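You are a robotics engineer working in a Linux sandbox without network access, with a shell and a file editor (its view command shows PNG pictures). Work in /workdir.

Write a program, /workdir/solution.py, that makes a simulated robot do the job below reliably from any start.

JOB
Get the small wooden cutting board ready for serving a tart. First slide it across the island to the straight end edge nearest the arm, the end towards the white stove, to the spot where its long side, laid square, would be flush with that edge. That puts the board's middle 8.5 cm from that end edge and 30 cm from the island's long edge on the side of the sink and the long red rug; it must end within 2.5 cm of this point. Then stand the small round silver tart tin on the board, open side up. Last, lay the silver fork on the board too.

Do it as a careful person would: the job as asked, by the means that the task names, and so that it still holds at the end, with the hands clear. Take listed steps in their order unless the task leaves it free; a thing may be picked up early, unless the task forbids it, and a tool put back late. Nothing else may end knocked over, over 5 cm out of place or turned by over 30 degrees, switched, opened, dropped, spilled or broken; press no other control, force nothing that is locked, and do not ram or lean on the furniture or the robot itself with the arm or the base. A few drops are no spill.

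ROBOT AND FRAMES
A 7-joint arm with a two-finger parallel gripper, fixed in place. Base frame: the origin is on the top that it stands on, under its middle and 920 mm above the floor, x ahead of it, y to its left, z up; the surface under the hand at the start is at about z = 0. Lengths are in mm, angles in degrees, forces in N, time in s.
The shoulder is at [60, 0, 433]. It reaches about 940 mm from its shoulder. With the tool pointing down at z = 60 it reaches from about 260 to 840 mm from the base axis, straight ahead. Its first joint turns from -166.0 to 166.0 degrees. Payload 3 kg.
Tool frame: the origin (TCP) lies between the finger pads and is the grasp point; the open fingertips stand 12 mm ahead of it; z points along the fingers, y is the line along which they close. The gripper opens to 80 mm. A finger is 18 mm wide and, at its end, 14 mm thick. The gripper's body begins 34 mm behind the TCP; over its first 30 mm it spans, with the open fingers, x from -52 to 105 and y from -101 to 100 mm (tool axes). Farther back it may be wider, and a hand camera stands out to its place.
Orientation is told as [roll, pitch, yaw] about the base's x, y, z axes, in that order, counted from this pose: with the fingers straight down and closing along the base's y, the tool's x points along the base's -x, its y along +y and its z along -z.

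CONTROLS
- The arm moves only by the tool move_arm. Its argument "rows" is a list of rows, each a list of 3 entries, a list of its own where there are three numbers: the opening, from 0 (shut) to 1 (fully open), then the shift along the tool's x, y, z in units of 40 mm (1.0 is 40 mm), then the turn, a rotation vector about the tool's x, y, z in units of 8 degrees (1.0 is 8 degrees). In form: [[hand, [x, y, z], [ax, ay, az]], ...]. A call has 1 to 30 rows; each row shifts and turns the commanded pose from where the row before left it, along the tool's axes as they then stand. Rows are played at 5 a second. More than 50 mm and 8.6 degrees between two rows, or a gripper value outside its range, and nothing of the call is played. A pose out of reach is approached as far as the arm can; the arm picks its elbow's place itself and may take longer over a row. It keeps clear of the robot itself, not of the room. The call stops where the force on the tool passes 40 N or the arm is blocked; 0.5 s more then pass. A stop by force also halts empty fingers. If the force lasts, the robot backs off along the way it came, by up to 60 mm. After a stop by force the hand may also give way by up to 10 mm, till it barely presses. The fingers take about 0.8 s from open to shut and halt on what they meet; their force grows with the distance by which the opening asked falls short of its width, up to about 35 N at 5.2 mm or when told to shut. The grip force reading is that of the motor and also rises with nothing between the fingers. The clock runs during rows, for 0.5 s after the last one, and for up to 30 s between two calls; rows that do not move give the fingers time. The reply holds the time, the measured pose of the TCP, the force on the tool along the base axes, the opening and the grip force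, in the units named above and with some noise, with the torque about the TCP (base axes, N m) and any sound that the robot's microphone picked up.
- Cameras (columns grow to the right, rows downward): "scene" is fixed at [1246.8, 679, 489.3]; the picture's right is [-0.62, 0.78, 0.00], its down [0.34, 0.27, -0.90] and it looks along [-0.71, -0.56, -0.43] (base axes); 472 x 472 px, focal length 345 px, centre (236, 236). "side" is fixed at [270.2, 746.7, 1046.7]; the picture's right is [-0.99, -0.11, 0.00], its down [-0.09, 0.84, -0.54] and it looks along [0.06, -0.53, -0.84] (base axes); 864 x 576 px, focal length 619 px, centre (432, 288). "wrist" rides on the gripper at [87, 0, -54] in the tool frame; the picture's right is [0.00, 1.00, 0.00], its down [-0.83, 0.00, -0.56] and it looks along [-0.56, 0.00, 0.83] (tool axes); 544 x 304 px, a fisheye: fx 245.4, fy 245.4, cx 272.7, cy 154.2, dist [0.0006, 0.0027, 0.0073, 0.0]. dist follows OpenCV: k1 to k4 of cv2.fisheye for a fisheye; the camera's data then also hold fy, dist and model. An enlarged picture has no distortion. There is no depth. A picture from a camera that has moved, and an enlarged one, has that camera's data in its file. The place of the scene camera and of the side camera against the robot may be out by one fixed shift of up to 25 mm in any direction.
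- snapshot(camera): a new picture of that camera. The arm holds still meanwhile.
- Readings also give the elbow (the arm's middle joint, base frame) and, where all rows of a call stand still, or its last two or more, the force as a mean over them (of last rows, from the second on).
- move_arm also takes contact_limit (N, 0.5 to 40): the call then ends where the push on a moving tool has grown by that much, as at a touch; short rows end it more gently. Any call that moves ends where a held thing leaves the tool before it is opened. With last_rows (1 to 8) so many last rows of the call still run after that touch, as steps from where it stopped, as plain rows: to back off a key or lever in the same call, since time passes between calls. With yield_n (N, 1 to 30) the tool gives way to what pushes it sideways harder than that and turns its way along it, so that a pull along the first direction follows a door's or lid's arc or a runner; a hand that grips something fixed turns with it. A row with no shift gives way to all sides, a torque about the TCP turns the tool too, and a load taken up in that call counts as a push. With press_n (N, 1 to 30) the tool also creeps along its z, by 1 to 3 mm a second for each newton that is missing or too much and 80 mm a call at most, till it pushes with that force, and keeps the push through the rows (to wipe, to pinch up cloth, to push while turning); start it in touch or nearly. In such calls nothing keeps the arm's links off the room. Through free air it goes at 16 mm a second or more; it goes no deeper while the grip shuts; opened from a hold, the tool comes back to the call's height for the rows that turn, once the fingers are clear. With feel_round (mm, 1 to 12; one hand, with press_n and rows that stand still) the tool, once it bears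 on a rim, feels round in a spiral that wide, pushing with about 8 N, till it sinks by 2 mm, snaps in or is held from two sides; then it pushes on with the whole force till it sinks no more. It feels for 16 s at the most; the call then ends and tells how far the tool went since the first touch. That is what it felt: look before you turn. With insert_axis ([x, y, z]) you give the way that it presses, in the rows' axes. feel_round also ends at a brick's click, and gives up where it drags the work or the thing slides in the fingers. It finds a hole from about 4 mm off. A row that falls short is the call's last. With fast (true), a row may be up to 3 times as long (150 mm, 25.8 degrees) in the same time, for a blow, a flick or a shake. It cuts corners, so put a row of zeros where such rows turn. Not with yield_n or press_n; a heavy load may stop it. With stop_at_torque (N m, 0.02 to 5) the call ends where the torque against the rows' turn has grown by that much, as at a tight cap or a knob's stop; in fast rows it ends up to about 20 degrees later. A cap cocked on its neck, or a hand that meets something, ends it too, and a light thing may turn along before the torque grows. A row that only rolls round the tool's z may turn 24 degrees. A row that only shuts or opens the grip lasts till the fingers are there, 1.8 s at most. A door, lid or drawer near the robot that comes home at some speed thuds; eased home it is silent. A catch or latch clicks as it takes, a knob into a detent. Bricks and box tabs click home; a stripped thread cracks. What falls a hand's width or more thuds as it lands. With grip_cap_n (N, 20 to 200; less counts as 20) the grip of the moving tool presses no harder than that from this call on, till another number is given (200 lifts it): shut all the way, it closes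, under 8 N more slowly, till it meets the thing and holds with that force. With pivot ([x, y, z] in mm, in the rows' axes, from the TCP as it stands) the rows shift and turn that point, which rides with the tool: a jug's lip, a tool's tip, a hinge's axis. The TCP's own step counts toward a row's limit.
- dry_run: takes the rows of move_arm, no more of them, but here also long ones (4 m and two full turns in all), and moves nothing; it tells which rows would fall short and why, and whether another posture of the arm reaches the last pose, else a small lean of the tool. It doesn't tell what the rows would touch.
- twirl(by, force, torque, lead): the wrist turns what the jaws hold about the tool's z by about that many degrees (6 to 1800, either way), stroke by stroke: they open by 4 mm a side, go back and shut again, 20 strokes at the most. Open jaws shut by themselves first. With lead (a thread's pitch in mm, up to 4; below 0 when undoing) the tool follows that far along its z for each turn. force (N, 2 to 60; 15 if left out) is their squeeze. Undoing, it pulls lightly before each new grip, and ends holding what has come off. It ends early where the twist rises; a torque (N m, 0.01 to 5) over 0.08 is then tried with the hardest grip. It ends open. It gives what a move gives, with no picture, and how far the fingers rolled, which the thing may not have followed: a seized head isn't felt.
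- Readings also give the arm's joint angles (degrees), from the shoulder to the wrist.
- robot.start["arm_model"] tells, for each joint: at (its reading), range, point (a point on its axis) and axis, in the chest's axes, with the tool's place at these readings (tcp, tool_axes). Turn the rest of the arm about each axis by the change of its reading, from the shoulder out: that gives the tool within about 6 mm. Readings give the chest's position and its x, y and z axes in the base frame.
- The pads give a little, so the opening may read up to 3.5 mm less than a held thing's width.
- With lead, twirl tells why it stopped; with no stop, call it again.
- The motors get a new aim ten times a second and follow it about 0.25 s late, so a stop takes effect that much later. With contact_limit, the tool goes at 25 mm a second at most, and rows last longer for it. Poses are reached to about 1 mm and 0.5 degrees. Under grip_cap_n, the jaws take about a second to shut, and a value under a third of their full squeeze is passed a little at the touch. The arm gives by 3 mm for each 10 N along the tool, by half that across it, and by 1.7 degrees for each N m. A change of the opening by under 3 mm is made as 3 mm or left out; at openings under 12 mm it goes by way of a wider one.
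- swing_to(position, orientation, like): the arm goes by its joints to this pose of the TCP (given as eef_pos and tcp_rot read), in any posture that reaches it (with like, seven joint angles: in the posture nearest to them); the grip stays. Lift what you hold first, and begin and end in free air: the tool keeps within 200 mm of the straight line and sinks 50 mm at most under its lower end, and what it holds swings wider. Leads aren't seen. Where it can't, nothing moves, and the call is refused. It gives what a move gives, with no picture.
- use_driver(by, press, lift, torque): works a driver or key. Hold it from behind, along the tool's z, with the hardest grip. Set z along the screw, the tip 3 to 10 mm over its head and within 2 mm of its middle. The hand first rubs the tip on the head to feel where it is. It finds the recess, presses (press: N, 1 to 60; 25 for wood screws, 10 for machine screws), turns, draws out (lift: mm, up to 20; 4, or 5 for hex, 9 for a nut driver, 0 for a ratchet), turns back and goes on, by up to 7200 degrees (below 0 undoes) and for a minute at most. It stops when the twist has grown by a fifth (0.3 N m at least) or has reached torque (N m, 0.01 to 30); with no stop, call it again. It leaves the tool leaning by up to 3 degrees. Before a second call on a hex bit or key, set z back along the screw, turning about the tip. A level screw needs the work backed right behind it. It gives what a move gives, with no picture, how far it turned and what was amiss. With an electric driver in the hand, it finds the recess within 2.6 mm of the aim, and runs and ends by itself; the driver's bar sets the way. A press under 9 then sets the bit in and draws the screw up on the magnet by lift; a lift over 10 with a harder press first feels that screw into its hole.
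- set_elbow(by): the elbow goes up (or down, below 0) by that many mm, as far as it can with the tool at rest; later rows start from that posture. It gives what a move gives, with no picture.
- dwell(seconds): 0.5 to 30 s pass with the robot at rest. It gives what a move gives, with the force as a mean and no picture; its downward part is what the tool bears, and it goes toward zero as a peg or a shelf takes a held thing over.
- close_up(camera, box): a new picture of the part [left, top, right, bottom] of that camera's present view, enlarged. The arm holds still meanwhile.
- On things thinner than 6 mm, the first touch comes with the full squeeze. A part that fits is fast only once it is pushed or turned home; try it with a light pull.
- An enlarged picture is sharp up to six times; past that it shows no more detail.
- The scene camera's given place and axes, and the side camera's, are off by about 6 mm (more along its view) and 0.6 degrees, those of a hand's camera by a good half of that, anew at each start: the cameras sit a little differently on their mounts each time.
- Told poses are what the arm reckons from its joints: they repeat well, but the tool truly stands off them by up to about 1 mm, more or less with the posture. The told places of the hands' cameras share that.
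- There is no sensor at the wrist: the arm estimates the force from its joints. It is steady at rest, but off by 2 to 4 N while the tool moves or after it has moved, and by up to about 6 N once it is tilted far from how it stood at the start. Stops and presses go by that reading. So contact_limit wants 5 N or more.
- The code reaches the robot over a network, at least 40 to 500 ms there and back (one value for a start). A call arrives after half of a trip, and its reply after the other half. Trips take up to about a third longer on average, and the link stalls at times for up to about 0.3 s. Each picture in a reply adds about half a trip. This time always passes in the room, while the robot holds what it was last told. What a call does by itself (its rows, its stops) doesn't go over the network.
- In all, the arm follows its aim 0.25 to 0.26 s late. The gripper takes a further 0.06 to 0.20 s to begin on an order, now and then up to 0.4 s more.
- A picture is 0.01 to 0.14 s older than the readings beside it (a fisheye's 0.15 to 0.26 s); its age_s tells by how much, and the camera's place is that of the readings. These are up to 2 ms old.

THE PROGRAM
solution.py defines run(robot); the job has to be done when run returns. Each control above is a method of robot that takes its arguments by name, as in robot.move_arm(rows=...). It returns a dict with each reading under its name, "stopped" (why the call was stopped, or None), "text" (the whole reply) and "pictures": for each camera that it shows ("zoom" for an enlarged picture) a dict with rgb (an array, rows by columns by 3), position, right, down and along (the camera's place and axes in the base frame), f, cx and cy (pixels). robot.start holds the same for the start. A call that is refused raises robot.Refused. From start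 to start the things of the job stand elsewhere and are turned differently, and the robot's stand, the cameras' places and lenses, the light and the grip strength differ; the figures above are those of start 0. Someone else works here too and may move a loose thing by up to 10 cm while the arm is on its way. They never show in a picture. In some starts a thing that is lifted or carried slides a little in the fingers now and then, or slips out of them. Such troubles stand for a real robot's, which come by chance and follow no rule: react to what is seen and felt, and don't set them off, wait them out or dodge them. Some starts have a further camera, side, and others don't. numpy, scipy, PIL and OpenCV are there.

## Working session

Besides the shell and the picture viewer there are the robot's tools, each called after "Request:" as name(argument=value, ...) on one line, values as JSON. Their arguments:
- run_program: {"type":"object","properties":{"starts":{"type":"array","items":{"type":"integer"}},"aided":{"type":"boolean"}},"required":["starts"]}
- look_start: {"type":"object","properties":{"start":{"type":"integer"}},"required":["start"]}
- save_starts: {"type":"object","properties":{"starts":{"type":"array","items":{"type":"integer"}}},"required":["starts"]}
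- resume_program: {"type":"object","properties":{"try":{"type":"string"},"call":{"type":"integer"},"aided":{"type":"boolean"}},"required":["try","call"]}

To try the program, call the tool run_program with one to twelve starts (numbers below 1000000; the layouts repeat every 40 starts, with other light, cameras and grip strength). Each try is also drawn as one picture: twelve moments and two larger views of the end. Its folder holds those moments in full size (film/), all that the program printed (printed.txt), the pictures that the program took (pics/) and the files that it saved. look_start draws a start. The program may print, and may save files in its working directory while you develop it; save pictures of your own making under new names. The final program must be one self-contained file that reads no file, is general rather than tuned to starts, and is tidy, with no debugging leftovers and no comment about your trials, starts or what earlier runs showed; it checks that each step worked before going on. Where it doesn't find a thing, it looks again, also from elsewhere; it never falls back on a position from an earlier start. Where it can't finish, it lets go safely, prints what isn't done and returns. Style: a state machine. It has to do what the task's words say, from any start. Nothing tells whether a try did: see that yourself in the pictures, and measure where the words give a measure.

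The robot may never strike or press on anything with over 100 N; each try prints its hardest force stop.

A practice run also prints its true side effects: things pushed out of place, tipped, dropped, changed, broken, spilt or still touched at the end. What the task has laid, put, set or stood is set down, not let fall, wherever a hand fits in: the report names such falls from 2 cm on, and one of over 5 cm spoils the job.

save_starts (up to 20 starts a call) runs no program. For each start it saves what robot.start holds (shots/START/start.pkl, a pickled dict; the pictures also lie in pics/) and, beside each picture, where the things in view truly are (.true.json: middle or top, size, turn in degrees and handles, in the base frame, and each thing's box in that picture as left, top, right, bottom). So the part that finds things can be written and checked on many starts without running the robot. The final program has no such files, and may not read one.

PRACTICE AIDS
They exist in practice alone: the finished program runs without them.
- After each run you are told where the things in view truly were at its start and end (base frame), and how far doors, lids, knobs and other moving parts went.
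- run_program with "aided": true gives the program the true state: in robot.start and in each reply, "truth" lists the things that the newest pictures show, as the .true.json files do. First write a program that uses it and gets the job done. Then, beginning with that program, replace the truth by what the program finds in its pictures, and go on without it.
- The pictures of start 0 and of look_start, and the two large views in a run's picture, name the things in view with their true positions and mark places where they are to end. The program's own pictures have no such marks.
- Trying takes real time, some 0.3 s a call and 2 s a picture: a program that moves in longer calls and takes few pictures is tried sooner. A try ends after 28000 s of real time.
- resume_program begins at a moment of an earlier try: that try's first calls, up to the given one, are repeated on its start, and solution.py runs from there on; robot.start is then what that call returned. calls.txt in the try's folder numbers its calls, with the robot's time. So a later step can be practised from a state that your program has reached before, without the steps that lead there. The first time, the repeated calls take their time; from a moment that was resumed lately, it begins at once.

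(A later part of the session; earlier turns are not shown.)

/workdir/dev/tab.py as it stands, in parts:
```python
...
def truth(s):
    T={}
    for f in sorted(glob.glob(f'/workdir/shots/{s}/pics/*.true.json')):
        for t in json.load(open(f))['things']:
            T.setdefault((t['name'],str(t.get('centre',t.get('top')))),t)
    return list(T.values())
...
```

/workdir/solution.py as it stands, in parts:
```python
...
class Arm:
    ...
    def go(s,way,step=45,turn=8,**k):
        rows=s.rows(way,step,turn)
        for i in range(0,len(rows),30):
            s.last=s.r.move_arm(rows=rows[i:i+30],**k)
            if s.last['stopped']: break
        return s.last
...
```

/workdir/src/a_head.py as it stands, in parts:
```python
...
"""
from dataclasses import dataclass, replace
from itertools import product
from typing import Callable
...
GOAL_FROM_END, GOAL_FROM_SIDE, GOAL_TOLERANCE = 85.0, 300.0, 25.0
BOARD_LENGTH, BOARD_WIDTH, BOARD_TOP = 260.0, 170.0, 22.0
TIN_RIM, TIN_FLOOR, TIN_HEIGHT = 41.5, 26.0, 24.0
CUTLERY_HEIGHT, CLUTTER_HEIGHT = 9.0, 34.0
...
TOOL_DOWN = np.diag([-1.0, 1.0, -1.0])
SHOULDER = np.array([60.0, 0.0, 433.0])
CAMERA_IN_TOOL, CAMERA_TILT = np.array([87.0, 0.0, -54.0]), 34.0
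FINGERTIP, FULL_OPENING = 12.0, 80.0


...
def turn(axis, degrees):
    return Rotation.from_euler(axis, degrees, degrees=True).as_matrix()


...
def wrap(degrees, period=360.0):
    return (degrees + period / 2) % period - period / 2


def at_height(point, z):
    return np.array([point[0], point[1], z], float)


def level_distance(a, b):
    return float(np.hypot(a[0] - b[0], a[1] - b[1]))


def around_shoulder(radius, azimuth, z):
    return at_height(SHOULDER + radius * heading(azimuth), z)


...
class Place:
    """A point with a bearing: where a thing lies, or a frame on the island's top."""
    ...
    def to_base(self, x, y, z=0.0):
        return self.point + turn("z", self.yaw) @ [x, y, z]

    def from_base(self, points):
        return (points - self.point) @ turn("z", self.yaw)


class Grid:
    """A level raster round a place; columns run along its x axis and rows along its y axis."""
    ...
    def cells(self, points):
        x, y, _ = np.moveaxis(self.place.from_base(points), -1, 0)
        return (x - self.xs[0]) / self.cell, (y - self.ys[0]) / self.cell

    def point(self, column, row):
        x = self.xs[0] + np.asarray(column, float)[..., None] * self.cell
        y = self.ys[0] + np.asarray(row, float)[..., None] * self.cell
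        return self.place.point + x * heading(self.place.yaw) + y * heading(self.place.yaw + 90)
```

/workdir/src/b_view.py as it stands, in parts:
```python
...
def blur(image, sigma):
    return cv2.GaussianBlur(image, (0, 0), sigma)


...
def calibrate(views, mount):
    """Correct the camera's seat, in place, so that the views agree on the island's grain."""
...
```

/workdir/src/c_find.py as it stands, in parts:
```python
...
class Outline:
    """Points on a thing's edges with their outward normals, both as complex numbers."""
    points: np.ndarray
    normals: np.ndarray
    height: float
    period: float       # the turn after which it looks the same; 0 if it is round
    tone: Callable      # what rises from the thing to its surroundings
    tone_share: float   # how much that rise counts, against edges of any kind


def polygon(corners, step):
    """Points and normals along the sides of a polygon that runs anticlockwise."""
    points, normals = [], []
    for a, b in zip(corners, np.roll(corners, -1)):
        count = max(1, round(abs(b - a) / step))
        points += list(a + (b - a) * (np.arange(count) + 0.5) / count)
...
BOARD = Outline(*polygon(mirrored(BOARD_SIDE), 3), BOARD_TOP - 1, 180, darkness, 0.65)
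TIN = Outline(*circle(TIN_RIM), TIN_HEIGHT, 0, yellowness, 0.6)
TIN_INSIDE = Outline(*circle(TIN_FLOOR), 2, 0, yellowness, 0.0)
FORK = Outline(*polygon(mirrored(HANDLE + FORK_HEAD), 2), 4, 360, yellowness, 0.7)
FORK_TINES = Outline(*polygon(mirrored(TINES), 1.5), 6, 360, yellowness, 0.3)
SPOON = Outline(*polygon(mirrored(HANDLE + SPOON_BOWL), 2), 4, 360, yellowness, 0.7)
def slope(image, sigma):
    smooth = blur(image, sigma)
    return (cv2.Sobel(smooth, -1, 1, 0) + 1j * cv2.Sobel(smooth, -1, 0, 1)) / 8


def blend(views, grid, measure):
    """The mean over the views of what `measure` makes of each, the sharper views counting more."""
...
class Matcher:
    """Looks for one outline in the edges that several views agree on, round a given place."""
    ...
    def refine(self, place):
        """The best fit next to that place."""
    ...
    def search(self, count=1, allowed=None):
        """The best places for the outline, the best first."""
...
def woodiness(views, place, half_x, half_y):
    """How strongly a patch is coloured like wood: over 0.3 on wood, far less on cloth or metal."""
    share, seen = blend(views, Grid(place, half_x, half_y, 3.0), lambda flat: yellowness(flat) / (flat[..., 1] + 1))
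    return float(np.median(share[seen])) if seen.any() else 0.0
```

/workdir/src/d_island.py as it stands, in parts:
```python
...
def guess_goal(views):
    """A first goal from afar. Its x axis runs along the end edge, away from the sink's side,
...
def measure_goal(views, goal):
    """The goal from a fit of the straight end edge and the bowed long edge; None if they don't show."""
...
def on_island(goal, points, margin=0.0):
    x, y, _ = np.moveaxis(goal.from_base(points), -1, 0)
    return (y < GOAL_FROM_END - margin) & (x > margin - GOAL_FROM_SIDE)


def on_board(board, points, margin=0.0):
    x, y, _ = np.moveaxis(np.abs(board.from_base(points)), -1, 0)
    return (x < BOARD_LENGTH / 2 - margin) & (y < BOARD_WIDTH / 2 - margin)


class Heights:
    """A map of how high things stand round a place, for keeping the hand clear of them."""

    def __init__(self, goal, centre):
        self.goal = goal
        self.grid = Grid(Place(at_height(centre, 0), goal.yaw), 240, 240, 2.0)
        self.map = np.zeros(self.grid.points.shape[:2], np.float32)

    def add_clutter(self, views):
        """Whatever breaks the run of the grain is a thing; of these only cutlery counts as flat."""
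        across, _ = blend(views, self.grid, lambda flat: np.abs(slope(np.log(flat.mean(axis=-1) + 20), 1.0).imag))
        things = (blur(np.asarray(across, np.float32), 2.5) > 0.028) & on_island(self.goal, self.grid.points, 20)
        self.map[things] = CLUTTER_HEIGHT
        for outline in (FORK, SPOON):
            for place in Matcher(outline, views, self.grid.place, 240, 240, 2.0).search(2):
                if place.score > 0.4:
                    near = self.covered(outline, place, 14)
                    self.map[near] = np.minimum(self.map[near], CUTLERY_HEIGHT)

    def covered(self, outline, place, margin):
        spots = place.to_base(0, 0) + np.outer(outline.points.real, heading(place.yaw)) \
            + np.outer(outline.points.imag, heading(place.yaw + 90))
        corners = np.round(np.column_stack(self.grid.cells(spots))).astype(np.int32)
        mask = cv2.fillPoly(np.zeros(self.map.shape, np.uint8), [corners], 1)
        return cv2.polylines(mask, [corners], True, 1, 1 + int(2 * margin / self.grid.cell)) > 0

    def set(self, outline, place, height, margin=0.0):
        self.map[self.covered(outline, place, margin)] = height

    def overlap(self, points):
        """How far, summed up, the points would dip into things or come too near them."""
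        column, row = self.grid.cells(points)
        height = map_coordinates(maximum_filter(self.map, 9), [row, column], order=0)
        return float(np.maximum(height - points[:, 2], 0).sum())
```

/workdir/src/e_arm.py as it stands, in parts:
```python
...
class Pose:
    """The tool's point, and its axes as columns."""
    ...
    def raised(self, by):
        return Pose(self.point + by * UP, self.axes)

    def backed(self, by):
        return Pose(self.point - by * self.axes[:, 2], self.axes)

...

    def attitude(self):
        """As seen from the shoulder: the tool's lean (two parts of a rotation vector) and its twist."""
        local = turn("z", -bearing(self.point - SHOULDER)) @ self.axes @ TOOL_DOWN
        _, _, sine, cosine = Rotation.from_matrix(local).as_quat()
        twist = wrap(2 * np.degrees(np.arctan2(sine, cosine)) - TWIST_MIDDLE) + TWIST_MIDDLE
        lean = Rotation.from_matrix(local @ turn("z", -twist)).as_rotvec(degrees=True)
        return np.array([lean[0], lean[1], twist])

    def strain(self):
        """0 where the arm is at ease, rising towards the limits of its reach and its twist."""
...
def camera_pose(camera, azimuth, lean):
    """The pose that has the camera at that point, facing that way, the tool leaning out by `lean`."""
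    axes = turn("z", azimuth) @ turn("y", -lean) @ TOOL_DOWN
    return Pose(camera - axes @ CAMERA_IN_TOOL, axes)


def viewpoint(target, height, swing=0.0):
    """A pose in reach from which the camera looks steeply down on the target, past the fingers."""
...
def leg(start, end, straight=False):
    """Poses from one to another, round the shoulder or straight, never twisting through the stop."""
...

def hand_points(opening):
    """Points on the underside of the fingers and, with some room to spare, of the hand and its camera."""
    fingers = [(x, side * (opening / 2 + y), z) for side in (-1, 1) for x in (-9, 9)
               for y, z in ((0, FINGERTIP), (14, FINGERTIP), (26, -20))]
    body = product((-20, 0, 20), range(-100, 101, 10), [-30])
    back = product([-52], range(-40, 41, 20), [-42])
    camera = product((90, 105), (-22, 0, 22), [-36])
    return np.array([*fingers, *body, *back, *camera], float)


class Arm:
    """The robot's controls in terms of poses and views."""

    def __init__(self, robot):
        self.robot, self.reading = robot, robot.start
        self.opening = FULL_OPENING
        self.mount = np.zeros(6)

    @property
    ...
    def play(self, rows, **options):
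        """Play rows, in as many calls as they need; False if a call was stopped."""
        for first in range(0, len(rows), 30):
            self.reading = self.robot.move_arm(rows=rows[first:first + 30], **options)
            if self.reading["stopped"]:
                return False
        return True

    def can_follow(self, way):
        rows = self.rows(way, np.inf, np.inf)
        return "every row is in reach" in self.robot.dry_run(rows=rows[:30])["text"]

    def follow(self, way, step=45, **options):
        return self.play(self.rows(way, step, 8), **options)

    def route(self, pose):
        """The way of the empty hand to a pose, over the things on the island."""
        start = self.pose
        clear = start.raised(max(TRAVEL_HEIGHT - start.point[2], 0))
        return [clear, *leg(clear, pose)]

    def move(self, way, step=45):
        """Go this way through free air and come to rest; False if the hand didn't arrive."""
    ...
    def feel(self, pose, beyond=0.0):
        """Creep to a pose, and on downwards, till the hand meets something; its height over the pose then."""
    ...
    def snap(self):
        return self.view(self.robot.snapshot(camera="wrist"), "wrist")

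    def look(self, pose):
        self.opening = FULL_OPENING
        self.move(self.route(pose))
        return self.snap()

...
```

```bash
cd /workdir; python - <<'E'
import re
p='src/a_head.py'; s=open(p).read()
s=s.replace('''from dataclasses import dataclass, replace
from itertools import product''','''from collections import Counter
from dataclasses import dataclass, replace
from enum import Enum, auto
from itertools import product''')
s=s.replace('''CAMERA_IN_TOOL, CAMERA_TILT = np.array([87.0, 0.0, -54.0]), 34.0
FINGERTIP, FULL_OPENING = 12.0, 80.0
''','''WRIST_BEHIND, WRIST_ASIDE, EASY_STRETCH = 210.7, 88.0, 695.0
TWIST_MIDDLE, EASY_TWIST = 45.0, 130.0
FINGERTIP, FULL_OPENING = 12.0, 80.0
CAMERA_IN_TOOL = np.array([87.0, 0.0, -54.0])
CAMERA_RADII = 280.0, 720.0     # from the shoulder's axis
CLEAR_SIGHT = 22.0              # the middle of the camera's free view, off the tool's z axis

# How it works.
TRAVEL_HEIGHT, CARRY_HEIGHT, HOVER = 120.0, 44.0, 90.0
TOUCH_FORCE, SLIDE_FORCE = 6.0, 12.0
''')
open(p,'w').write(s)

p='src/d_island.py'; s=open(p).read()
a=s.index('class Heights:')
s=s[:a]+'''class Heights:
    """A map of how high things stand round a place, for keeping the hand clear of them."""

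    def __init__(self, goal, centre):
        self.goal = goal
        self.grid = Grid(Place(at_height(centre, 0), goal.yaw), 240, 240, 2.0)
        self.map = np.zeros(self.grid.points.shape[:2], np.float32)

    def add_clutter(self, views):
        """Whatever breaks the run of the grain is a thing; of these only cutlery counts as flat."""
        across, _ = blend(views, self.grid, lambda flat: np.abs(slope(np.log(flat.mean(axis=-1) + 20), 1.0).imag))
        things = (blur(np.asarray(across, np.float32), 2.5) > 0.028) & on_island(self.goal, self.grid.points, 20)
        self.map[cv2.dilate(things.astype(np.uint8), np.ones((7, 7), np.uint8)) > 0] = CLUTTER_HEIGHT
        for outline in (FORK, SPOON):
            for place in Matcher(outline, views, self.grid.place, 240, 240, 2.0).search():
                if place.score > 0.58:
                    self.set(outline, place, 0, 16)
                    self.set(outline, place, CUTLERY_HEIGHT, 5)

    def set(self, outline, place, height, margin=0.0):
        corners = np.round(np.column_stack(self.grid.cells(outline.at(place)))).astype(np.int32)
        mask = cv2.fillPoly(np.zeros(self.map.shape, np.uint8), [corners], 1)
        self.map[cv2.polylines(mask, [corners], True, 1, 1 + int(2 * margin / self.grid.cell)) > 0] = height

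    def overlap(self, points):
        """How far, summed up, the points would dip into things."""
        column, row = self.grid.cells(points)
        return float(np.maximum(map_coordinates(self.map, [row, column], order=0) - points[:, 2], 0).sum())
'''
open(p,'w').write(s)

p='src/c_find.py'; s=open(p).read()
s=s.replace('''against edges of any kind

''','''against edges of any kind

    def at(self, place):
        """Its points in the base frame, at the level that the thing lies on."""
        spots = self.points * np.exp(1j * np.radians(place.yaw))
        return place.point + np.column_stack([spots.real, spots.imag, np.zeros(len(spots))])

''',1)
s=s.replace('"""How strongly a patch is coloured like wood: over 0.3 on wood, far less on cloth or metal."""','"""How strongly a patch is coloured like wood."""')
open(p,'w').write(s)

p='src/e_arm.py'; s=open(p).read()
a=s.index('def hand_points'); b=s.index('class Arm:')
s=s[:a]+'''def finger_points(opening):
    return np.array([(x, side * (opening / 2 + y), z) for side in (-1, 1) for x in (-9, 9)
                     for y, z in ((0, FINGERTIP), (14, FINGERTIP), (26, -20))])


def hand_points(opening):
    """Points on the underside of the fingers and, with some room to spare, of the hand and its camera."""
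    body = product((-20, 0, 20), range(-100, 101, 10), [-30])
    back = product([-52], range(-40, 41, 20), [-42])
    camera = product((90, 105), (-22, 0, 22), [-36])
    return np.vstack([finger_points(opening), [*body, *back, *camera]])


def tip_height(axes, opening):
    """How high the tool's point is when a fingertip of the hand, turned like this, meets the top."""
    return float(np.max(-finger_points(opening) @ axes[2]))


'''+s[b:]
s=s.replace('''    def attitude(self):''','''    def to_base(self, points):
        return self.point + points @ self.axes.T

    def attitude(self):''')
open(p,'w').write(s)
E
cat > src/f_things.py <<'E'


# ---------------------------------------------------------------------------- the things

@dataclass
class Grip:
    """A way to take a thing, as poses in the thing's own frame."""
    take: Pose      # as the jaws close
    hold: Pose      # with the thing level, once the jaws have lined it up with themselves
    cost: float


@dataclass(eq=False)
class Thing:
    """A thing to be put on the board: how to know it, how to take it and where it may go."""
    step: str
    outline: Outline
    detail: Outline         # tells it from things of like outline
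    least_detail: float
    radius: float
    height: float
    opening: float
    held_gaps: tuple        # the least and the greatest gap of the jaws with it between them
    taken_at_top: bool      # whether the fingertips go right down to the top it lies on
    grips: list
    spots: list             # (x, y, yaw, cost) on the board


def tin_grips(opening):
    """Pinches of the sloping wall, one finger inside and one outside, best with the hand along the slope."""
    def pinch(side, roll, flip, pitch):
        axes = turn("x", -roll) @ turn("z", flip) @ turn("y", pitch) @ TOOL_DOWN
        height = max(TIN_HEIGHT - 2, tip_height(axes, opening) + 1.5)
        return Pose(np.array([0, TIN_RIM - 3, height]), axes).at(Place(np.zeros(3), side))

    return [Grip(pinch(side, roll, flip, pitch), pinch(side, 24, flip, pitch), (22 - roll) / 3 + (pitch / 10) ** 2)
            for side, roll, flip, pitch in product(range(0, 360, 10), (22, 12, 0), (0, 180), range(-30, 31, 10))]


def fork_grips(opening):
    """Grips across the handle, best square to it, upright and near the fork's balance."""
    def across(along, yaw, pitch):
        axes = turn("z", yaw) @ turn("y", pitch) @ TOOL_DOWN
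        return Pose(np.array([along, 0, tip_height(axes, opening)]), axes)

    return [Grip(across(along, flip + skew, pitch), across(along, flip, pitch),
                 ((along + 15) / 10) ** 2 + (skew / 6) ** 2 + (pitch / 10) ** 2)
            for along, flip, skew, pitch
            in product((-40, -15, 10), (0, 180), range(-30, 31, 15), range(-30, 31, 5))]


TART_TIN = Thing(
    step="stand the tart tin on the board", outline=TIN, detail=TIN_INSIDE, least_detail=0.4,
    radius=70, height=TIN_HEIGHT, opening=26, held_gaps=(0.9, 8), taken_at_top=False, grips=tin_grips(26),
    spots=[(x, y, yaw, (x + 45) / 45 + (18 - y) / 6) for x, y, yaw in product((-45, 45), (18, -18), range(0, 360, 15))])
SILVER_FORK = Thing(
    step="lay the fork on the board", outline=FORK, detail=FORK_TINES, least_detail=0.28,
    radius=115, height=CUTLERY_HEIGHT, opening=34, held_gaps=(3, 17), taken_at_top=True, grips=fork_grips(34),
    spots=[(x, y, yaw, abs(x) / 10 + abs(y + 52) / 15) for x, y, yaw
           in product((-15, 0, 15), (-62, -52, 52, 62), (0, 180))])
THINGS = TART_TIN, SILVER_FORK
E
cat > src/g_job.py <<'E'


# ---------------------------------------------------------------------------- the job

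class State(Enum):
    SURVEY = auto()
    FIND_BOARD = auto()
    SLIDE_BOARD = auto()
    FIND_THING = auto()
    PICK_UP = auto()
    CARRY = auto()
    SET_DOWN = auto()
    GIVE_UP = auto()
    END = auto()


MOST_VISITS = {State.SURVEY: 5, State.FIND_BOARD: 40, State.SLIDE_BOARD: 14, State.FIND_THING: 70,
               State.PICK_UP: 24, State.CARRY: 24, State.SET_DOWN: 24, State.GIVE_UP: 3}
BOARD_STEP = "slide the board to the end edge"


class Job:
    """The state machine. Each state is a method that returns the next state."""

    def __init__(self, robot):
        self.robot, self.arm = robot, Arm(robot)
        self.visits = Counter()
        self.goal = self.board = None
        self.board_done = False
        self.island_wood = 0.0
        self.wide_views, self.close_views = [], []
        self.places = {}            # where each thing was last seen or let go
        self.thing = THINGS[0]
        self.grip = self.taken_from = self.destination = None
        self.failed_grips = []
        self.sweeps = 0

    def run(self):
        state = State.SURVEY
        while state is not State.END:
            self.visits[state] += 1
            if self.visits[state] > MOST_VISITS[state]:
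                state = State.END if state is State.GIVE_UP else State.GIVE_UP
                continue
            try:
                state = getattr(self, state.name.lower())()
            except self.robot.Refused as refusal:
                print("Refused:", refusal)
                state = State.CARRY if self.holding() and state is not State.GIVE_UP else state
        print("Not done: " + "; ".join(self.steps_left()) + "." if self.steps_left() else "The job is done.")

    def steps_left(self):
        if not self.board_done:
            return [BOARD_STEP] + [thing.step for thing in THINGS]
        return [thing.step for thing in THINGS[THINGS.index(self.thing):]] if self.thing else []

    # ---- states

    def survey(self):
        """Look over the island from on high, for the goal and for the board."""
        arm = self.arm
        arm.move([arm.pose.raised(max(300 - arm.pose.point[2], 0))])
        azimuths = range(-50, 71, 40) if self.visits[State.SURVEY] % 2 else range(-70, 91, 32)
        views = [arm.look(camera_pose(around_shoulder(340, azimuth, 480), azimuth, -16)) for azimuth in azimuths]
        if self.goal is None:
            calibrate(views, arm.mount)
            guess = guess_goal(views)
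            if guess is None:
                return State.SURVEY
            views += [arm.look(viewpoint(guess.to_base(x, 0), 390)) for x in (50, -130)]
            calibrate(views, arm.mount)
            self.goal = measure_goal(views[-2:], guess)
            if self.goal is None:
                return State.SURVEY
            self.island_wood = woodiness(views, Place(self.goal.to_base(100, -150), self.goal.yaw), 350, 200)
        self.board = self.board_in(views, self.goal.to_base(250, -280), 650, least=0.35)
        return State.FIND_BOARD if self.board else State.SURVEY

    def find_board(self):
        """Look at the board from close by. It is checked anew after every step, and the things after it."""
        self.board_done, self.thing = False, THINGS[0]
        for swing in (0, 35, -35):
            board = self.board_in([self.arm.look(viewpoint(self.board.point, 380, swing))], self.board.point, 260)
            if board:
                break
        else:
            return State.SURVEY
        moved = level_distance(board.point, self.board.point)
        self.note_board(board)
        if moved > 60:
            return State.FIND_BOARD
        exacting = not self.visits[State.PICK_UP] and self.visits[State.SLIDE_BOARD] < 5
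        self.board_done = self.board_miss() < (6 if exacting else GOAL_TOLERANCE - 9)
        return State.FIND_THING if self.board_done else State.SLIDE_BOARD

    def slide_board(self):
        """Press two spread fingertips on the board and draw it to the goal."""
        arm, heights = self.arm, self.board_heights()
        hand, options = hand_points(FULL_OPENING), []
        for x, y, yaw in product((0, -30, 30, -60, 60), (0, -25, 25, 45), (90, 60, 120)):
            press = Pose(np.array([x, y, BOARD_TOP + FINGERTIP]), turn("z", yaw) @ TOOL_DOWN)
            start, end = press.at(self.board), press.at(self.goal)
            cramped = max(400 - level_distance(start.point, SHOULDER), 0) / 20
            cost = (abs(x) + abs(y) + abs(yaw - 90)) / 40 + cramped + start.strain() + end.strain()
            options.append((cost + heights.overlap(start.to_base(hand)), press))
        press = self.choose(options, lambda press: [*arm.route(press.at(self.board).backed(HOVER)),
                                                    press.at(self.board), press.at(self.goal)])
        if press is None:
            return State.FIND_BOARD
        view = arm.look(press.at(self.board).backed(HOVER))
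        board = self.still_there(BOARD, view, self.board, 2.0)
        if board is None:
            return State.FIND_BOARD
        self.note_board(board)
        start = press.at(board)
        if arm.move([start.raised(18)]) and abs(arm.feel(start, beyond=8)) < 5:
            arm.play([arm.row()] * 3, press_n=SLIDE_FORCE)
            end = press.at(self.goal)
            arm.follow([Pose(at_height(end.point, arm.pose.point[2]), end.axes)], step=15, press_n=SLIDE_FORCE)
            self.note_board(Place(board.point + at_height(arm.pose.point - start.point, 0), self.goal.yaw))
        arm.move([arm.pose.raised(50)])
        return State.FIND_BOARD

    def find_thing(self):
        """Find the thing in turn: pass on to the next if it is on the board, or else have it picked up."""
        thing = self.thing
        place = next(filter(None, (self.examine(thing, *guess) for guess in self.guesses(thing))), None)
        if place is None:
            return State.GIVE_UP
        self.places[thing] = place
        if not self.well_placed(thing, place):
            return State.PICK_UP
        self.thing = next(iter(THINGS[THINGS.index(thing) + 1:]), None)
        return State.FIND_THING if self.thing else State.END

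    def pick_up(self):
        """Choose a grip clear of the neighbours, see from just above that the thing is still there, and take it."""
        arm, thing, place = self.arm, self.thing, self.places[self.thing]
        heights, hand = self.heights_round(thing), hand_points(thing.opening)
        options = []
        for grip in thing.grips:
            take = grip.take.at(place)
            failures = sum(np.trace(take.axes.T @ axes) > 2.85 for axes in self.failed_grips)
            cost = grip.cost + take.strain() + grip.hold.at(place).raised(CARRY_HEIGHT).strain() + 8 * failures
            options.append((cost + abs(take.attitude()[2]) / 90 + heights.overlap(take.to_base(hand)), grip))
        grip = self.choose(options, lambda grip: [*arm.route(grip.take.at(place).backed(HOVER)), grip.take.at(place),
                                                  grip.hold.at(place).raised(CARRY_HEIGHT)])
        if grip is None:
            return State.FIND_THING
        arm.opening = thing.opening
        arrived = arm.move(arm.route(grip.take.at(place).backed(HOVER)))
        place = self.still_there(thing.outline, arm.snap(), place, 1.2) if arrived else None
        if place is None:
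            return State.FIND_THING
        take = grip.take.at(place)
        if arm.move([take.backed(32)]) and arm.feel(take, beyond=8 * thing.taken_at_top) < 9:
            arm.grip(0)
        if not self.holding():
            self.failed_grips.append(take.axes)
            self.let_go()
            return State.FIND_THING
        self.grip, self.taken_from = grip, place
        return State.CARRY

    def carry(self):
        """Carry the thing low, and well inside the edge, to a free spot on the board."""
        arm, thing, hold = self.arm, self.thing, self.grip.hold
        heights, hand = self.board_heights(), hand_points(thing.opening)
        twist, options = arm.pose.attitude()[2], []
        for x, y, yaw, cost in thing.spots:
            place = Place(self.board.to_base(x, y, BOARD_TOP), self.board.yaw + yaw)
            pose = hold.at(place)
            cost += pose.strain() + self.lined_up(pose).strain() + abs(pose.attitude()[2] - twist) / 60
            options.append((cost + heights.overlap(np.vstack([pose.to_base(hand), thing.outline.at(place)])), place))
        place = self.choose(options, lambda place: [*self.carry_way(place), hold.at(place)])
        if place is None:
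            return State.CARRY
        arrived = arm.move(self.carry_way(place), step=25)
        if not self.holding():
            self.places[thing] = Place(at_height(arm.pose.point, 0))
            self.let_go()
            return State.FIND_BOARD
        self.destination = place
        return State.SET_DOWN if arrived else State.CARRY

    def set_down(self):
        """Lower the thing till it bears, and let go. If the board has left the goal, put the thing back."""
        arm = self.arm
        board = self.board_in([arm.snap()], self.board.point, 260)
        if board and level_distance(board.point, self.board.point) > 15:
            self.note_board(board)
            self.destination = self.taken_from
            arm.move(self.carry_way(self.destination), step=25)
        pose = self.grip.hold.at(self.destination)
        if self.holding():
            arm.feel(pose, beyond=BOARD_TOP + 8)
        self.places[self.thing] = self.destination
        self.let_go()
        return State.FIND_BOARD

    def give_up(self):
        """Set down whatever is held, and draw the hand clear."""
        arm = self.arm
        if self.holding():
            arm.feel(Pose(at_height(arm.pose.point, 0), arm.pose.axes))
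            self.let_go()
        arm.move([arm.pose.raised(max(TRAVEL_HEIGHT - arm.pose.point[2], 0))])
        return State.END

    # ---- looking

    def board_in(self, views, point, reach, least=0.5):
        """The board within reach of a point: its outline with wood inside. Its yaw is the one nearer the goal's."""
        matcher = Matcher(BOARD, views, Place(at_height(point, 0), self.goal.yaw), reach, min(reach, 420), 2.5)
        for place in matcher.search(4, lambda points: on_island(self.goal, points)):
            if place.score > least and woodiness(views, place, 110, 65) > 0.6 * self.island_wood:
                return replace(place, yaw=self.goal.yaw + wrap(place.yaw - self.goal.yaw, 180))
        return None

    def likely_places(self, thing, views, point, reach, cell):
        """The best fits of the thing's outline, on the island's top and on the board, the best first."""
        def allowed(points):
            return on_island(self.goal, points) & (on_board(self.board, points) == bool(level))

        places = []
        for level in (0.0, BOARD_TOP):
            area = Place(at_height(point, level), self.goal.yaw)
            places += Matcher(thing.outline, views, area, reach, min(reach, 420), cell).search(4, allowed)
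        return sorted((place for place in places if place.score > 0.35), key=lambda place: -place.score)

    def guesses(self, thing):
        """Where to look for a thing, and from which side: first where it was, then where new sweeps suggest."""
        if thing in self.places:
            yield self.places[thing].point, 0
        for radius, swing in ((590, 0), (460, 35), (680, -35)):
            self.sweep(radius)
            found = {other: self.likely_places(other, self.wide_views, self.goal.to_base(290, -280), 680, 2.5)
                     for other in THINGS if other is thing or other not in self.places}
            self.places.update({other: places[0] for other, places in found.items() if places and other is not thing})
            for place in found[thing][:3]:
                yield place.point, swing
            if thing in self.places:
                yield self.places[thing].point, swing or 20

    def sweep(self, radius):
        """New wide views, from the board's side of the island to the other."""
        azimuths = self.goal.yaw + np.array([95, 70, 50, 30, 10])
        self.wide_views = [self.arm.look(camera_pose(around_shoulder(radius, azimuth, 420), azimuth, -10))
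                           for azimuth in azimuths]
        self.sweeps += 1

    def examine(self, thing, point, swing):
        """The thing's place, if a close look shows it near that point, its detail too."""
        view = self.arm.look(viewpoint(point, 280, swing))
        self.close_views = [view]
        for place in self.likely_places(thing, [view], point, 210, 1.5)[:3]:
            zoom = self.arm.zoom(view, place.point, thing.radius)
            place = Matcher(thing.outline, [zoom], place, thing.radius, thing.radius, 1.0).refine(place)
            detail = Matcher(thing.detail, [zoom], place, thing.radius, thing.radius, 0.6).refine(place)
            if place.score > 0.45 and detail.score > thing.least_detail and level_distance(detail.point, place.point) < 6:
                return place
        return None

    def still_there(self, outline, view, place, cell):
        """The place as a view from just above has it, or None if the thing has gone from it."""
        reach = np.abs(outline.points).max() + 110
        seen = Matcher(outline, [view], place, reach, reach, cell).search()[0]
        if seen.score < 0.3 or level_distance(seen.point, place.point) > 15:
            return None
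        return replace(seen, yaw=place.yaw + (wrap(seen.yaw - place.yaw, outline.period) if outline.period else 0))

    # ---- judging and planning

    def board_miss(self):
        return level_distance(self.board.point, self.goal.point)

    def note_board(self, board):
        """Take note of the board's new place; what lies on it has gone along."""
        for thing, place in self.places.items():
            if place.point[2] > 0:
                self.places[thing] = Place(board.to_base(*self.board.from_base(place.point)),
                                           place.yaw + board.yaw - self.board.yaw)
        self.board = board

    def well_placed(self, thing, place):
        return place.point[2] > 0 and on_board(self.board, thing.outline.at(place), -5).all()

    def holding(self):
        least, most = self.thing.held_gaps
        return self.arm.opening == 0 and least < self.arm.gap < most

    def add_board(self, heights, without):
        heights.set(BOARD, self.board, 0, 20)
        heights.set(BOARD, self.board, BOARD_TOP)
        for thing, place in self.places.items():
            if thing is not without:
                heights.set(thing.outline, place, place.point[2] + thing.height, 8)

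    def board_heights(self):
        heights = Heights(self.goal, self.board.point)
        self.add_board(heights, self.thing if self.holding() else None)
        return heights

    def heights_round(self, thing):
        place = self.places[thing]
        heights = Heights(self.goal, place.point)
        heights.add_clutter(self.wide_views + self.close_views)
        heights.set(thing.outline, place, 0, 20)
        self.add_board(heights, thing)
        return heights

    def choose(self, options, way_for):
        """Of (cost, option) pairs, the cheapest option whose way the arm can follow."""
        cheapest = sorted(options, key=lambda pair: pair[0])[:25]
        return next((option for _, option in cheapest if self.arm.can_follow(way_for(option))), None)

    def lined_up(self, pose):
        """Where a carried thing is already turned as in that pose, with the last third of its way to go."""
        x, y, _ = self.goal.from_base(pose.point + 0.35 * (self.arm.pose.point - pose.point))
        return Pose(self.goal.to_base(x, min(y, -70), self.grip.hold.point[2] + CARRY_HEIGHT), pose.axes)

    def carry_way(self, place):
        pose = self.grip.hold.at(place)
        middle = self.lined_up(pose)
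        start = self.arm.pose
        lifted = Pose(at_height(start.point, middle.point[2]), start.axes)
        if start.point[2] < middle.point[2] - 10:
            lifted.axes = self.grip.hold.at(self.taken_from).axes
        return [lifted, *leg(lifted, middle, straight=True), pose.raised(36)]

    # ---- moving

    def let_go(self):
        """Open just enough to free the thing, and draw back along the fingers."""
        self.arm.grip(self.thing.opening - 4)
        self.arm.move([self.arm.pose.backed(50)], step=20)


def run(robot):
    Job(robot).run()
E
cat > dev/devtail.py <<'E'


# ======================= development only =======================
import pickle as _pk, time as _time
class _Log:
    def __init__(s, robot): s._r = robot; s.start = robot.start; s.Refused = robot.Refused; s.log = [('start', {}, {k: v for k, v in robot.start.items() if k != 'pictures'})]; s.truth = {}; s.note(robot.start); s.t = 0; s.n = 0
    def note(s, x):
        for t in x.get('truth', []) or []: s.truth[t['name']] = t
    def __getattr__(s, name):
        def call(**k):
            x = getattr(s._r, name)(**k); s.note(x); s.t = x.get('t', s.t); s.n += 1
            s.log.append((name, k, x))
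            if name == 'dry_run':
                if 'every row is in reach' not in x['text']: print('      dry:', x['text'][:230].replace('\n', ' '))
            elif x.get('stopped') or 'short' in x['text'] or 'sound' in x['text'] or 'heard' in x['text']:
                print('      #%d %s stopped: %s | z %.1f F %s gap %s %s' % (s.n, name, str(x.get('stopped'))[:110], x['eef_pos'][2], x['wrist_force'], x['finger_gap'], [l for l in x['text'].split('\n') if 'short' in l or 'sound' in l or 'heard' in l]))
            return x
        return call
_NAMES = {id(BOARD): 'bread board', id(TIN): 'tart tin', id(FORK): 'silver fork'}
def _err(job, outline, p):
    if p is None: return 'None'
    t = job.robot.truth.get(_NAMES[id(outline)]); g = job.goal.from_base(p.point).round().astype(int).tolist()
    s = '%s s%.2f at %s yaw %.0f' % (_NAMES[id(outline)], p.score, g, wrap(p.yaw - job.goal.yaw))
    if t: s += ' ERR %.1f / %.1f (tilt %s)' % (level_distance(p.point, t['centre']), wrap(p.yaw - t['yaw'], outline.period) if outline.period else 0, t.get('tilt'))
    return s
def _wrap(cls, name, after):
    f = getattr(cls, name)
    def g(self, *a, **k):
        r = f(self, *a, **k); after(self, r, *a, **k); return r
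    setattr(cls, name, g)
def _state(name):
    f = getattr(Job, name)
    def g(self):
        print('%s #%d t=%.0f' % (name.upper(), self.robot.n, self.robot.t)); r = f(self)
        if name == 'survey' and self.goal is not None:
            I = self.robot.truth.get('island end'); print('   mount', self.arm.mount.round(1), 'wood %.2f' % self.island_wood, 'goal', self.goal.point.round(), round(self.goal.yaw, 1), end=' ')
            print('ERR', Place(Place(np.array(I['top']), I['yaw']).to_base(-280.7, 393.9), I['yaw']).from_base(self.goal.point).round(1) if I else '')
        return r
    setattr(Job, name, g)
for _s in State:
    if _s is not State.END: _state(_s.name.lower())
_wrap(Job, 'board_in', lambda j, r, *a, **k: print('   board_in', _err(j, BOARD, r)))
_wrap(Job, 'examine', lambda j, r, th, *a: print('   examine', _err(j, th.outline, r), a[1]))
_wrap(Job, 'still_there', lambda j, r, o, *a: print('   hover', _err(j, o, r)))
def _ch(j, r, options, way_for):
    if r is None: print('   choose None'); return
    c = [c for c, o in options if o is r][0]; w = way_for(r); p = w[-2] if isinstance(r, Grip) else w[-1]
    print('   choose cost %.1f (best %.1f)' % (c, min(c for c, _ in options)), 'att', p.attitude().round(), 'strain %.1f' % p.strain(), 'gripcost %.1f' % r.cost if isinstance(r, Grip) else (r.point.round() if isinstance(r, Pose) else j.board.from_base(r.point).round()))
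_wrap(Job, 'choose', _ch)
_wrap(Arm, 'feel', lambda a, r, *x, **k: print('   feel %.1f' % r, 'q', np.round(a.reading['joint angles']).astype(int).tolist()))
_wrap(Arm, 'grip', lambda a, r, o: print('   grip', o, 'gap', a.gap, 'force', a.reading['gripper_force']))
_wrap(Arm, 'move', lambda a, r, way, **k: r or print('   MOVE FAILED', a.pose.point.round(), way[-1].point.round(), a.reading['joint angles']))
def run(robot):
    log = _Log(robot); job = Job(log)
    try: job.run()
    finally:
        print('end t=%.0f calls %d' % (log.t, log.n))
        _pk.dump((log.log, job.arm.mount, job.goal and (job.goal.point, job.goal.yaw)), open('log.pkl', 'wb'))
E
cat > build.sh <<'E'
#!/bin/sh
cd /workdir; cat src/[a-z]_*.py > final.py
if [ "$1" = dev ]; then cat final.py dev/devtail.py > solution.py; else cp final.py solution.py; fi
python -c "import solution" && wc -l solution.py
E
chmod +x build.sh; time ./build.sh dev; cat runs/005_start0/printed.txt | cut -c1-300 | head -20
```

```text
1131 solution.py
real	0m0.498s
user	0m0.638s
sys	0m0.023s
```

Request:
run_program(starts=[0,3], aided=true)

```text
start 0: the program ran to its end; ended at 176 s after 108 calls; force stops 0; side effects: none; picture: runs/008_start0/film.png
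truly, at the start (base frame, mm): bread board middle [85.0, 374.0, 11.0], turned -45.0 degrees; island end top [389.0, 92.0, 0.0], turned -45.0 degrees; tart tin middle [897.0, 5.0, 12.0], turned 81.0 degrees; silver fork middle [823.0, -174.0, 5.0], turned -50.0 degrees; walnut middle [591.0, -119.0, 13.0], turned -58.0 degrees; cake plate middle [539.0, -313.0, 17.0], turned -45.0 degrees; cake plate middle [539.0, -312.0, 10.0], turned -45.0 degrees; silver soup spoon middle [707.0, -212.0, 4.0], turned -40.0 degrees; wooden spoon middle [672.0, 64.0, 4.0], turned 40.0 degrees; knob middle [184.0, -240.0, 275.0], turned -45.0 degrees; kitchen roll middle [184.0, -240.0, 125.0], turned -45.0 degrees; soup bowl middle [391.0, -489.0, 31.0], turned -48.0 degrees; walnut middle [789.0, 65.0, 13.0], turned -52.0 degrees; kitchen roll stand middle [184.0, -240.0, 138.0], turned -45.0 degrees; dish cloth middle [469.0, 170.0, 1.0], its own corners [[304.0, 161.0, 1.0], [472.0, 8.0, 1.0], [627.0, 177.0, 1.0], [459.0, 330.0, 1.0]], 100% lying open
truly, at the end (base frame, mm): bread board middle [466.0, 570.0, 11.0], turned -45.0 degrees; island end top [389.0, 92.0, 0.0], turned -45.0 degrees; tart tin middle [443.0, 609.0, 34.0], turned 152.0 degrees; silver fork middle [430.0, 532.0, 27.0], turned 134.0 degrees; dish cloth middle [469.0, 170.0, 1.0], its own corners [[304.0, 161.0, 1.0], [472.0, 8.0, 1.0], [627.0, 177.0, 1.0], [459.0, 330.0, 1.0]], 100% lying open
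truly, parts that move: second island drawer slides from 0 (shut) to 390 (open) mm: 0 at the start, 0 to 0 on the way, 0 at the end
he ro | z 34.6 F [-1.0, 0.5, 1.6] gap 80.1 []
   feel 0.6 q [35, 67, 24, 80, -35, 41, 27]
FIND_BOARD #48 t=76
   board_in bread board s0.80 at [-2, -5, 0] yaw 0 ERR 1.8 / -0.0 (tilt 0)
FIND_THING #50 t=78
   examine tart tin s0.89 at [700, -97, 0] yaw 0 ERR 1.0 / 0.0 (tilt 0) 0
PICK_UP #63 t=98
   choose cost 0.7 (best 0.7) att [ 10. -20. -64.] strain 0.0 gripcost 0.0
   hover tart tin s0.85 at [700, -98, 0] yaw 0 ERR 1.0 / 0.0 (tilt 0)
   feel 0.8 q [-8, 80, 10, 58, 5, 24, 54]
   grip 0 gap 2.7 force 35.4
CARRY #69 t=109
   choose cost 0.0 (best 0.0) att [ 12. -21. -61.] strain 0.0 [-45.  18.  22.]
SET_DOWN #73 t=119
   board_in None
      #75 move_arm stopped: stopped in row 4: the force on the tool changed by as much as was asked; the commanded pose now lies on the ro | z 52.6 F [-0.2, -0.8, -0.6] gap 2.2 []
      #76 move_arm stopped: stopped in row 2: the force on the tool changed by as much as was asked; the commanded pose now lies on the ro | z 52.5 F [0.6, -1.6, 0.6] gap 2.2 []
   feel 7.1 q [38, 59, 18, 100, -4, 3, 54]
   grip 22 gap 22.3 force 0.1
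FIND_BOARD #78 t=126
   board_in bread board s0.79 at [-2, -5, 0] yaw 0 ERR 1.8 / -0.0 (tilt 0)
FIND_THING #80 t=129
   examine tart tin s0.88 at [-48, 9, 22] yaw 0 ERR 1.3 / 0.0 (tilt 0) 0
FIND_THING #83 t=131
   examine silver fork s0.63 at [776, -274, 0] yaw -5 ERR 2.4 / -0.1 (tilt 0) 0
PICK_UP #87 t=139
   choose cost 1.4 (best 1.4) att [ -6.  -8. -38.] strain 0.0 gripcost 1.0
   hover silver fork s0.65 at [776, -274, 0] yaw -5 ERR 2.2 / -0.2 (tilt 0)
      #92 move_arm stopped: stopped in row 4: the force on the tool changed by as much as was asked; the commanded pose now lies on the ro | z 14.1 F [-3.0, -0.2, 1.1] gap 33.7 []
   feel 0.7 q [-8, 78, -4, 56, -4, 38, 44]
   grip 0 gap 10.2 force 35.2
CARRY #93 t=150
   choose cost 2.0 (best 2.0) att [10. -2. 81.] strain 0.0 [  0. -52.  22.]
SET_DOWN #96 t=160
   board_in None
      #98 move_arm stopped: stopped in row 5: the force on the tool changed by as much as was asked; the commanded pose now lies on the ro | z 36.2 F [-2.4, 0.3, 0.8] gap 10.2 []
   feel 0.8 q [16, 67, 37, 95, -46, 35, -61]
   grip 30 gap 30.3 force 0.0
FIND_BOARD #100 t=167
   board_in bread board s0.78 at [-2, -5, 0] yaw 0 ERR 1.8 / -0.0 (tilt 0)
FIND_THING #102 t=170
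   examine tart tin s0.87 at [-48, 8, 22] yaw 0 ERR 1.3 / 0.0 (tilt 0) 0
FIND_THING #105 t=173
   examine silver fork s0.67 at [-4, -55, 22] yaw 178 ERR 2.4 / -0.6 (tilt 0) 0
The job is done.
end t=175 calls 108

start 3: the program ran to its end; ended at 487 s after 249 calls; force stops 0; side effects: none; picture: runs/008_start3/film.png
truly, at the start (base frame, mm): bread board middle [151.0, 272.0, 11.0], turned -45.0 degrees; island end top [389.0, 92.0, 0.0], turned -45.0 degrees; tart tin middle [854.0, -42.0, 12.0], turned 17.0 degrees; silver fork middle [769.0, -145.0, 5.0], turned -63.0 degrees; cake plate middle [539.0, -313.0, 17.0], turned -45.0 degrees; cake plate middle [539.0, -312.0, 10.0], turned -45.0 degrees; walnut middle [591.0, -119.0, 13.0], turned -58.0 degrees; knob middle [184.0, -240.0, 275.0], turned -45.0 degrees; kitchen roll middle [184.0, -240.0, 125.0], turned -45.0 degrees; silver soup spoon middle [707.0, -212.0, 4.0], turned -40.0 degrees; soup bowl middle [391.0, -489.0, 31.0], turned -48.0 degrees; kitchen roll stand middle [184.0, -240.0, 138.0], turned -45.0 degrees; wooden spoon middle [672.0, 64.0, 4.0], turned 40.0 degrees; stoneware mug middle [197.0, -482.0, 46.0], turned 45.0 degrees
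truly, at the end (base frame, mm): bread board middle [470.0, 573.0, 11.0], turned -45.0 degrees; island end top [389.0, 92.0, 0.0], turned -45.0 degrees; tart tin middle [449.0, 613.0, 34.0], turned 91.0 degrees; silver fork middle [604.0, 256.0, 5.0], turned -49.0 degrees; dish cloth middle [487.0, 186.0, 1.0], its own corners [[321.0, 176.0, 1.0], [490.0, 24.0, 1.0], [644.0, 194.0, 1.0], [475.0, 345.0, 1.0]], 100% lying open; wooden spoon middle [672.0, 64.0, 4.0], turned 40.0 degrees; walnut middle [789.0, 65.0, 13.0], turned -52.0 degrees; walnut middle [867.0, 115.0, 13.0], turned -46.0 degrees; walnut middle [591.0, -119.0, 13.0], turned -58.0 degrees
truly, parts that move: bowl drawer slides from 0 (shut) to 390 (open) mm: 0 at the start, 0 to 0 on the way, 0 at the end; second island drawer slides from 0 (shut) to 390 (open) mm: 0 at the start, 0 to 0 on the way, 0 at the end
e
FIND_THING #179 t=346
   examine silver fork s0.59 at [317, -126, 0] yaw -3 ERR 1.5 / 0.7 (tilt 0) 0
PICK_UP #182 t=351
   choose cost 10.7 (best 10.7) att [-10.  -0.  90.] strain 0.0 gripcost 7.2
   hover None
FIND_THING #185 t=358
   examine silver fork s0.60 at [317, -126, 0] yaw -3 ERR 1.3 / 0.8 (tilt 0) 0
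PICK_UP #188 t=363
   choose cost 10.7 (best 10.7) att [-10.  -0.  90.] strain 0.0 gripcost 7.2
   hover None
FIND_THING #191 t=370
   examine silver fork s0.60 at [318, -126, 0] yaw -3 ERR 1.2 / 0.8 (tilt 0) 0
PICK_UP #194 t=375
   choose cost 10.7 (best 10.7) att [-10.  -0.  90.] strain 0.0 gripcost 7.2
   hover None
FIND_THING #197 t=382
   examine silver fork s0.60 at [318, -126, 0] yaw -3 ERR 1.4 / 0.8 (tilt 0) 0
PICK_UP #200 t=387
   choose cost 10.7 (best 10.7) att [-10.  -0.  90.] strain 0.0 gripcost 7.2
   hover None
FIND_THING #203 t=395
   examine silver fork s0.60 at [318, -126, 0] yaw -3 ERR 1.3 / 0.9 (tilt 0) 0
PICK_UP #206 t=400
   choose cost 10.7 (best 10.7) att [-10.  -0.  90.] strain 0.0 gripcost 7.2
   hover None
FIND_THING #209 t=407
   examine silver fork s0.60 at [318, -126, 0] yaw -3 ERR 1.2 / 0.8 (tilt 0) 0
PICK_UP #212 t=412
   choose cost 10.7 (best 10.7) att [-10.  -0.  90.] strain 0.0 gripcost 7.2
   hover None
FIND_THING #215 t=419
   examine silver fork s0.60 at [318, -126, 0] yaw -3 ERR 1.0 / 0.9 (tilt 0) 0
PICK_UP #218 t=424
   choose cost 10.7 (best 10.7) att [-10.  -0.  90.] strain 0.0 gripcost 7.2
   hover None
FIND_THING #221 t=431
   examine silver fork s0.60 at [317, -126, 0] yaw -3 ERR 1.2 / 0.9 (tilt 0) 0
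PICK_UP #224 t=436
   choose cost 10.7 (best 10.7) att [-10.  -0.  90.] strain 0.0 gripcost 7.2
   hover None
FIND_THING #227 t=443
   examine silver fork s0.60 at [317, -126, 0] yaw -3 ERR 1.2 / 0.8 (tilt 0) 0
PICK_UP #230 t=448
   choose cost 10.7 (best 10.7) att [-10.  -0.  90.] strain 0.0 gripcost 7.2
   hover None
FIND_THING #233 t=455
   examine silver fork s0.60 at [317, -126, 0] yaw -3 ERR 1.3 / 0.8 (tilt 0) 0
PICK_UP #236 t=460
   choose cost 10.7 (best 10.7) att [-10.  -0.  90.] strain 0.0 gripcost 7.2
   hover None
FIND_THING #239 t=467
   examine silver fork s0.60 at [317, -126, 0] yaw -3 ERR 1.4 / 0.8 (tilt 0) 0
PICK_UP #242 t=472
   choose cost 10.7 (best 10.7) att [-10.  -0.  90.] strain 0.0 gripcost 7.2
   hover None
FIND_THING #245 t=479
   examine silver fork s0.59 at [317, -126, 0] yaw -3 ERR 1.3 / 0.8 (tilt 0) 0
GIVE_UP #248 t=484
Not done: lay the fork on the board.
end t=487 calls 249
```

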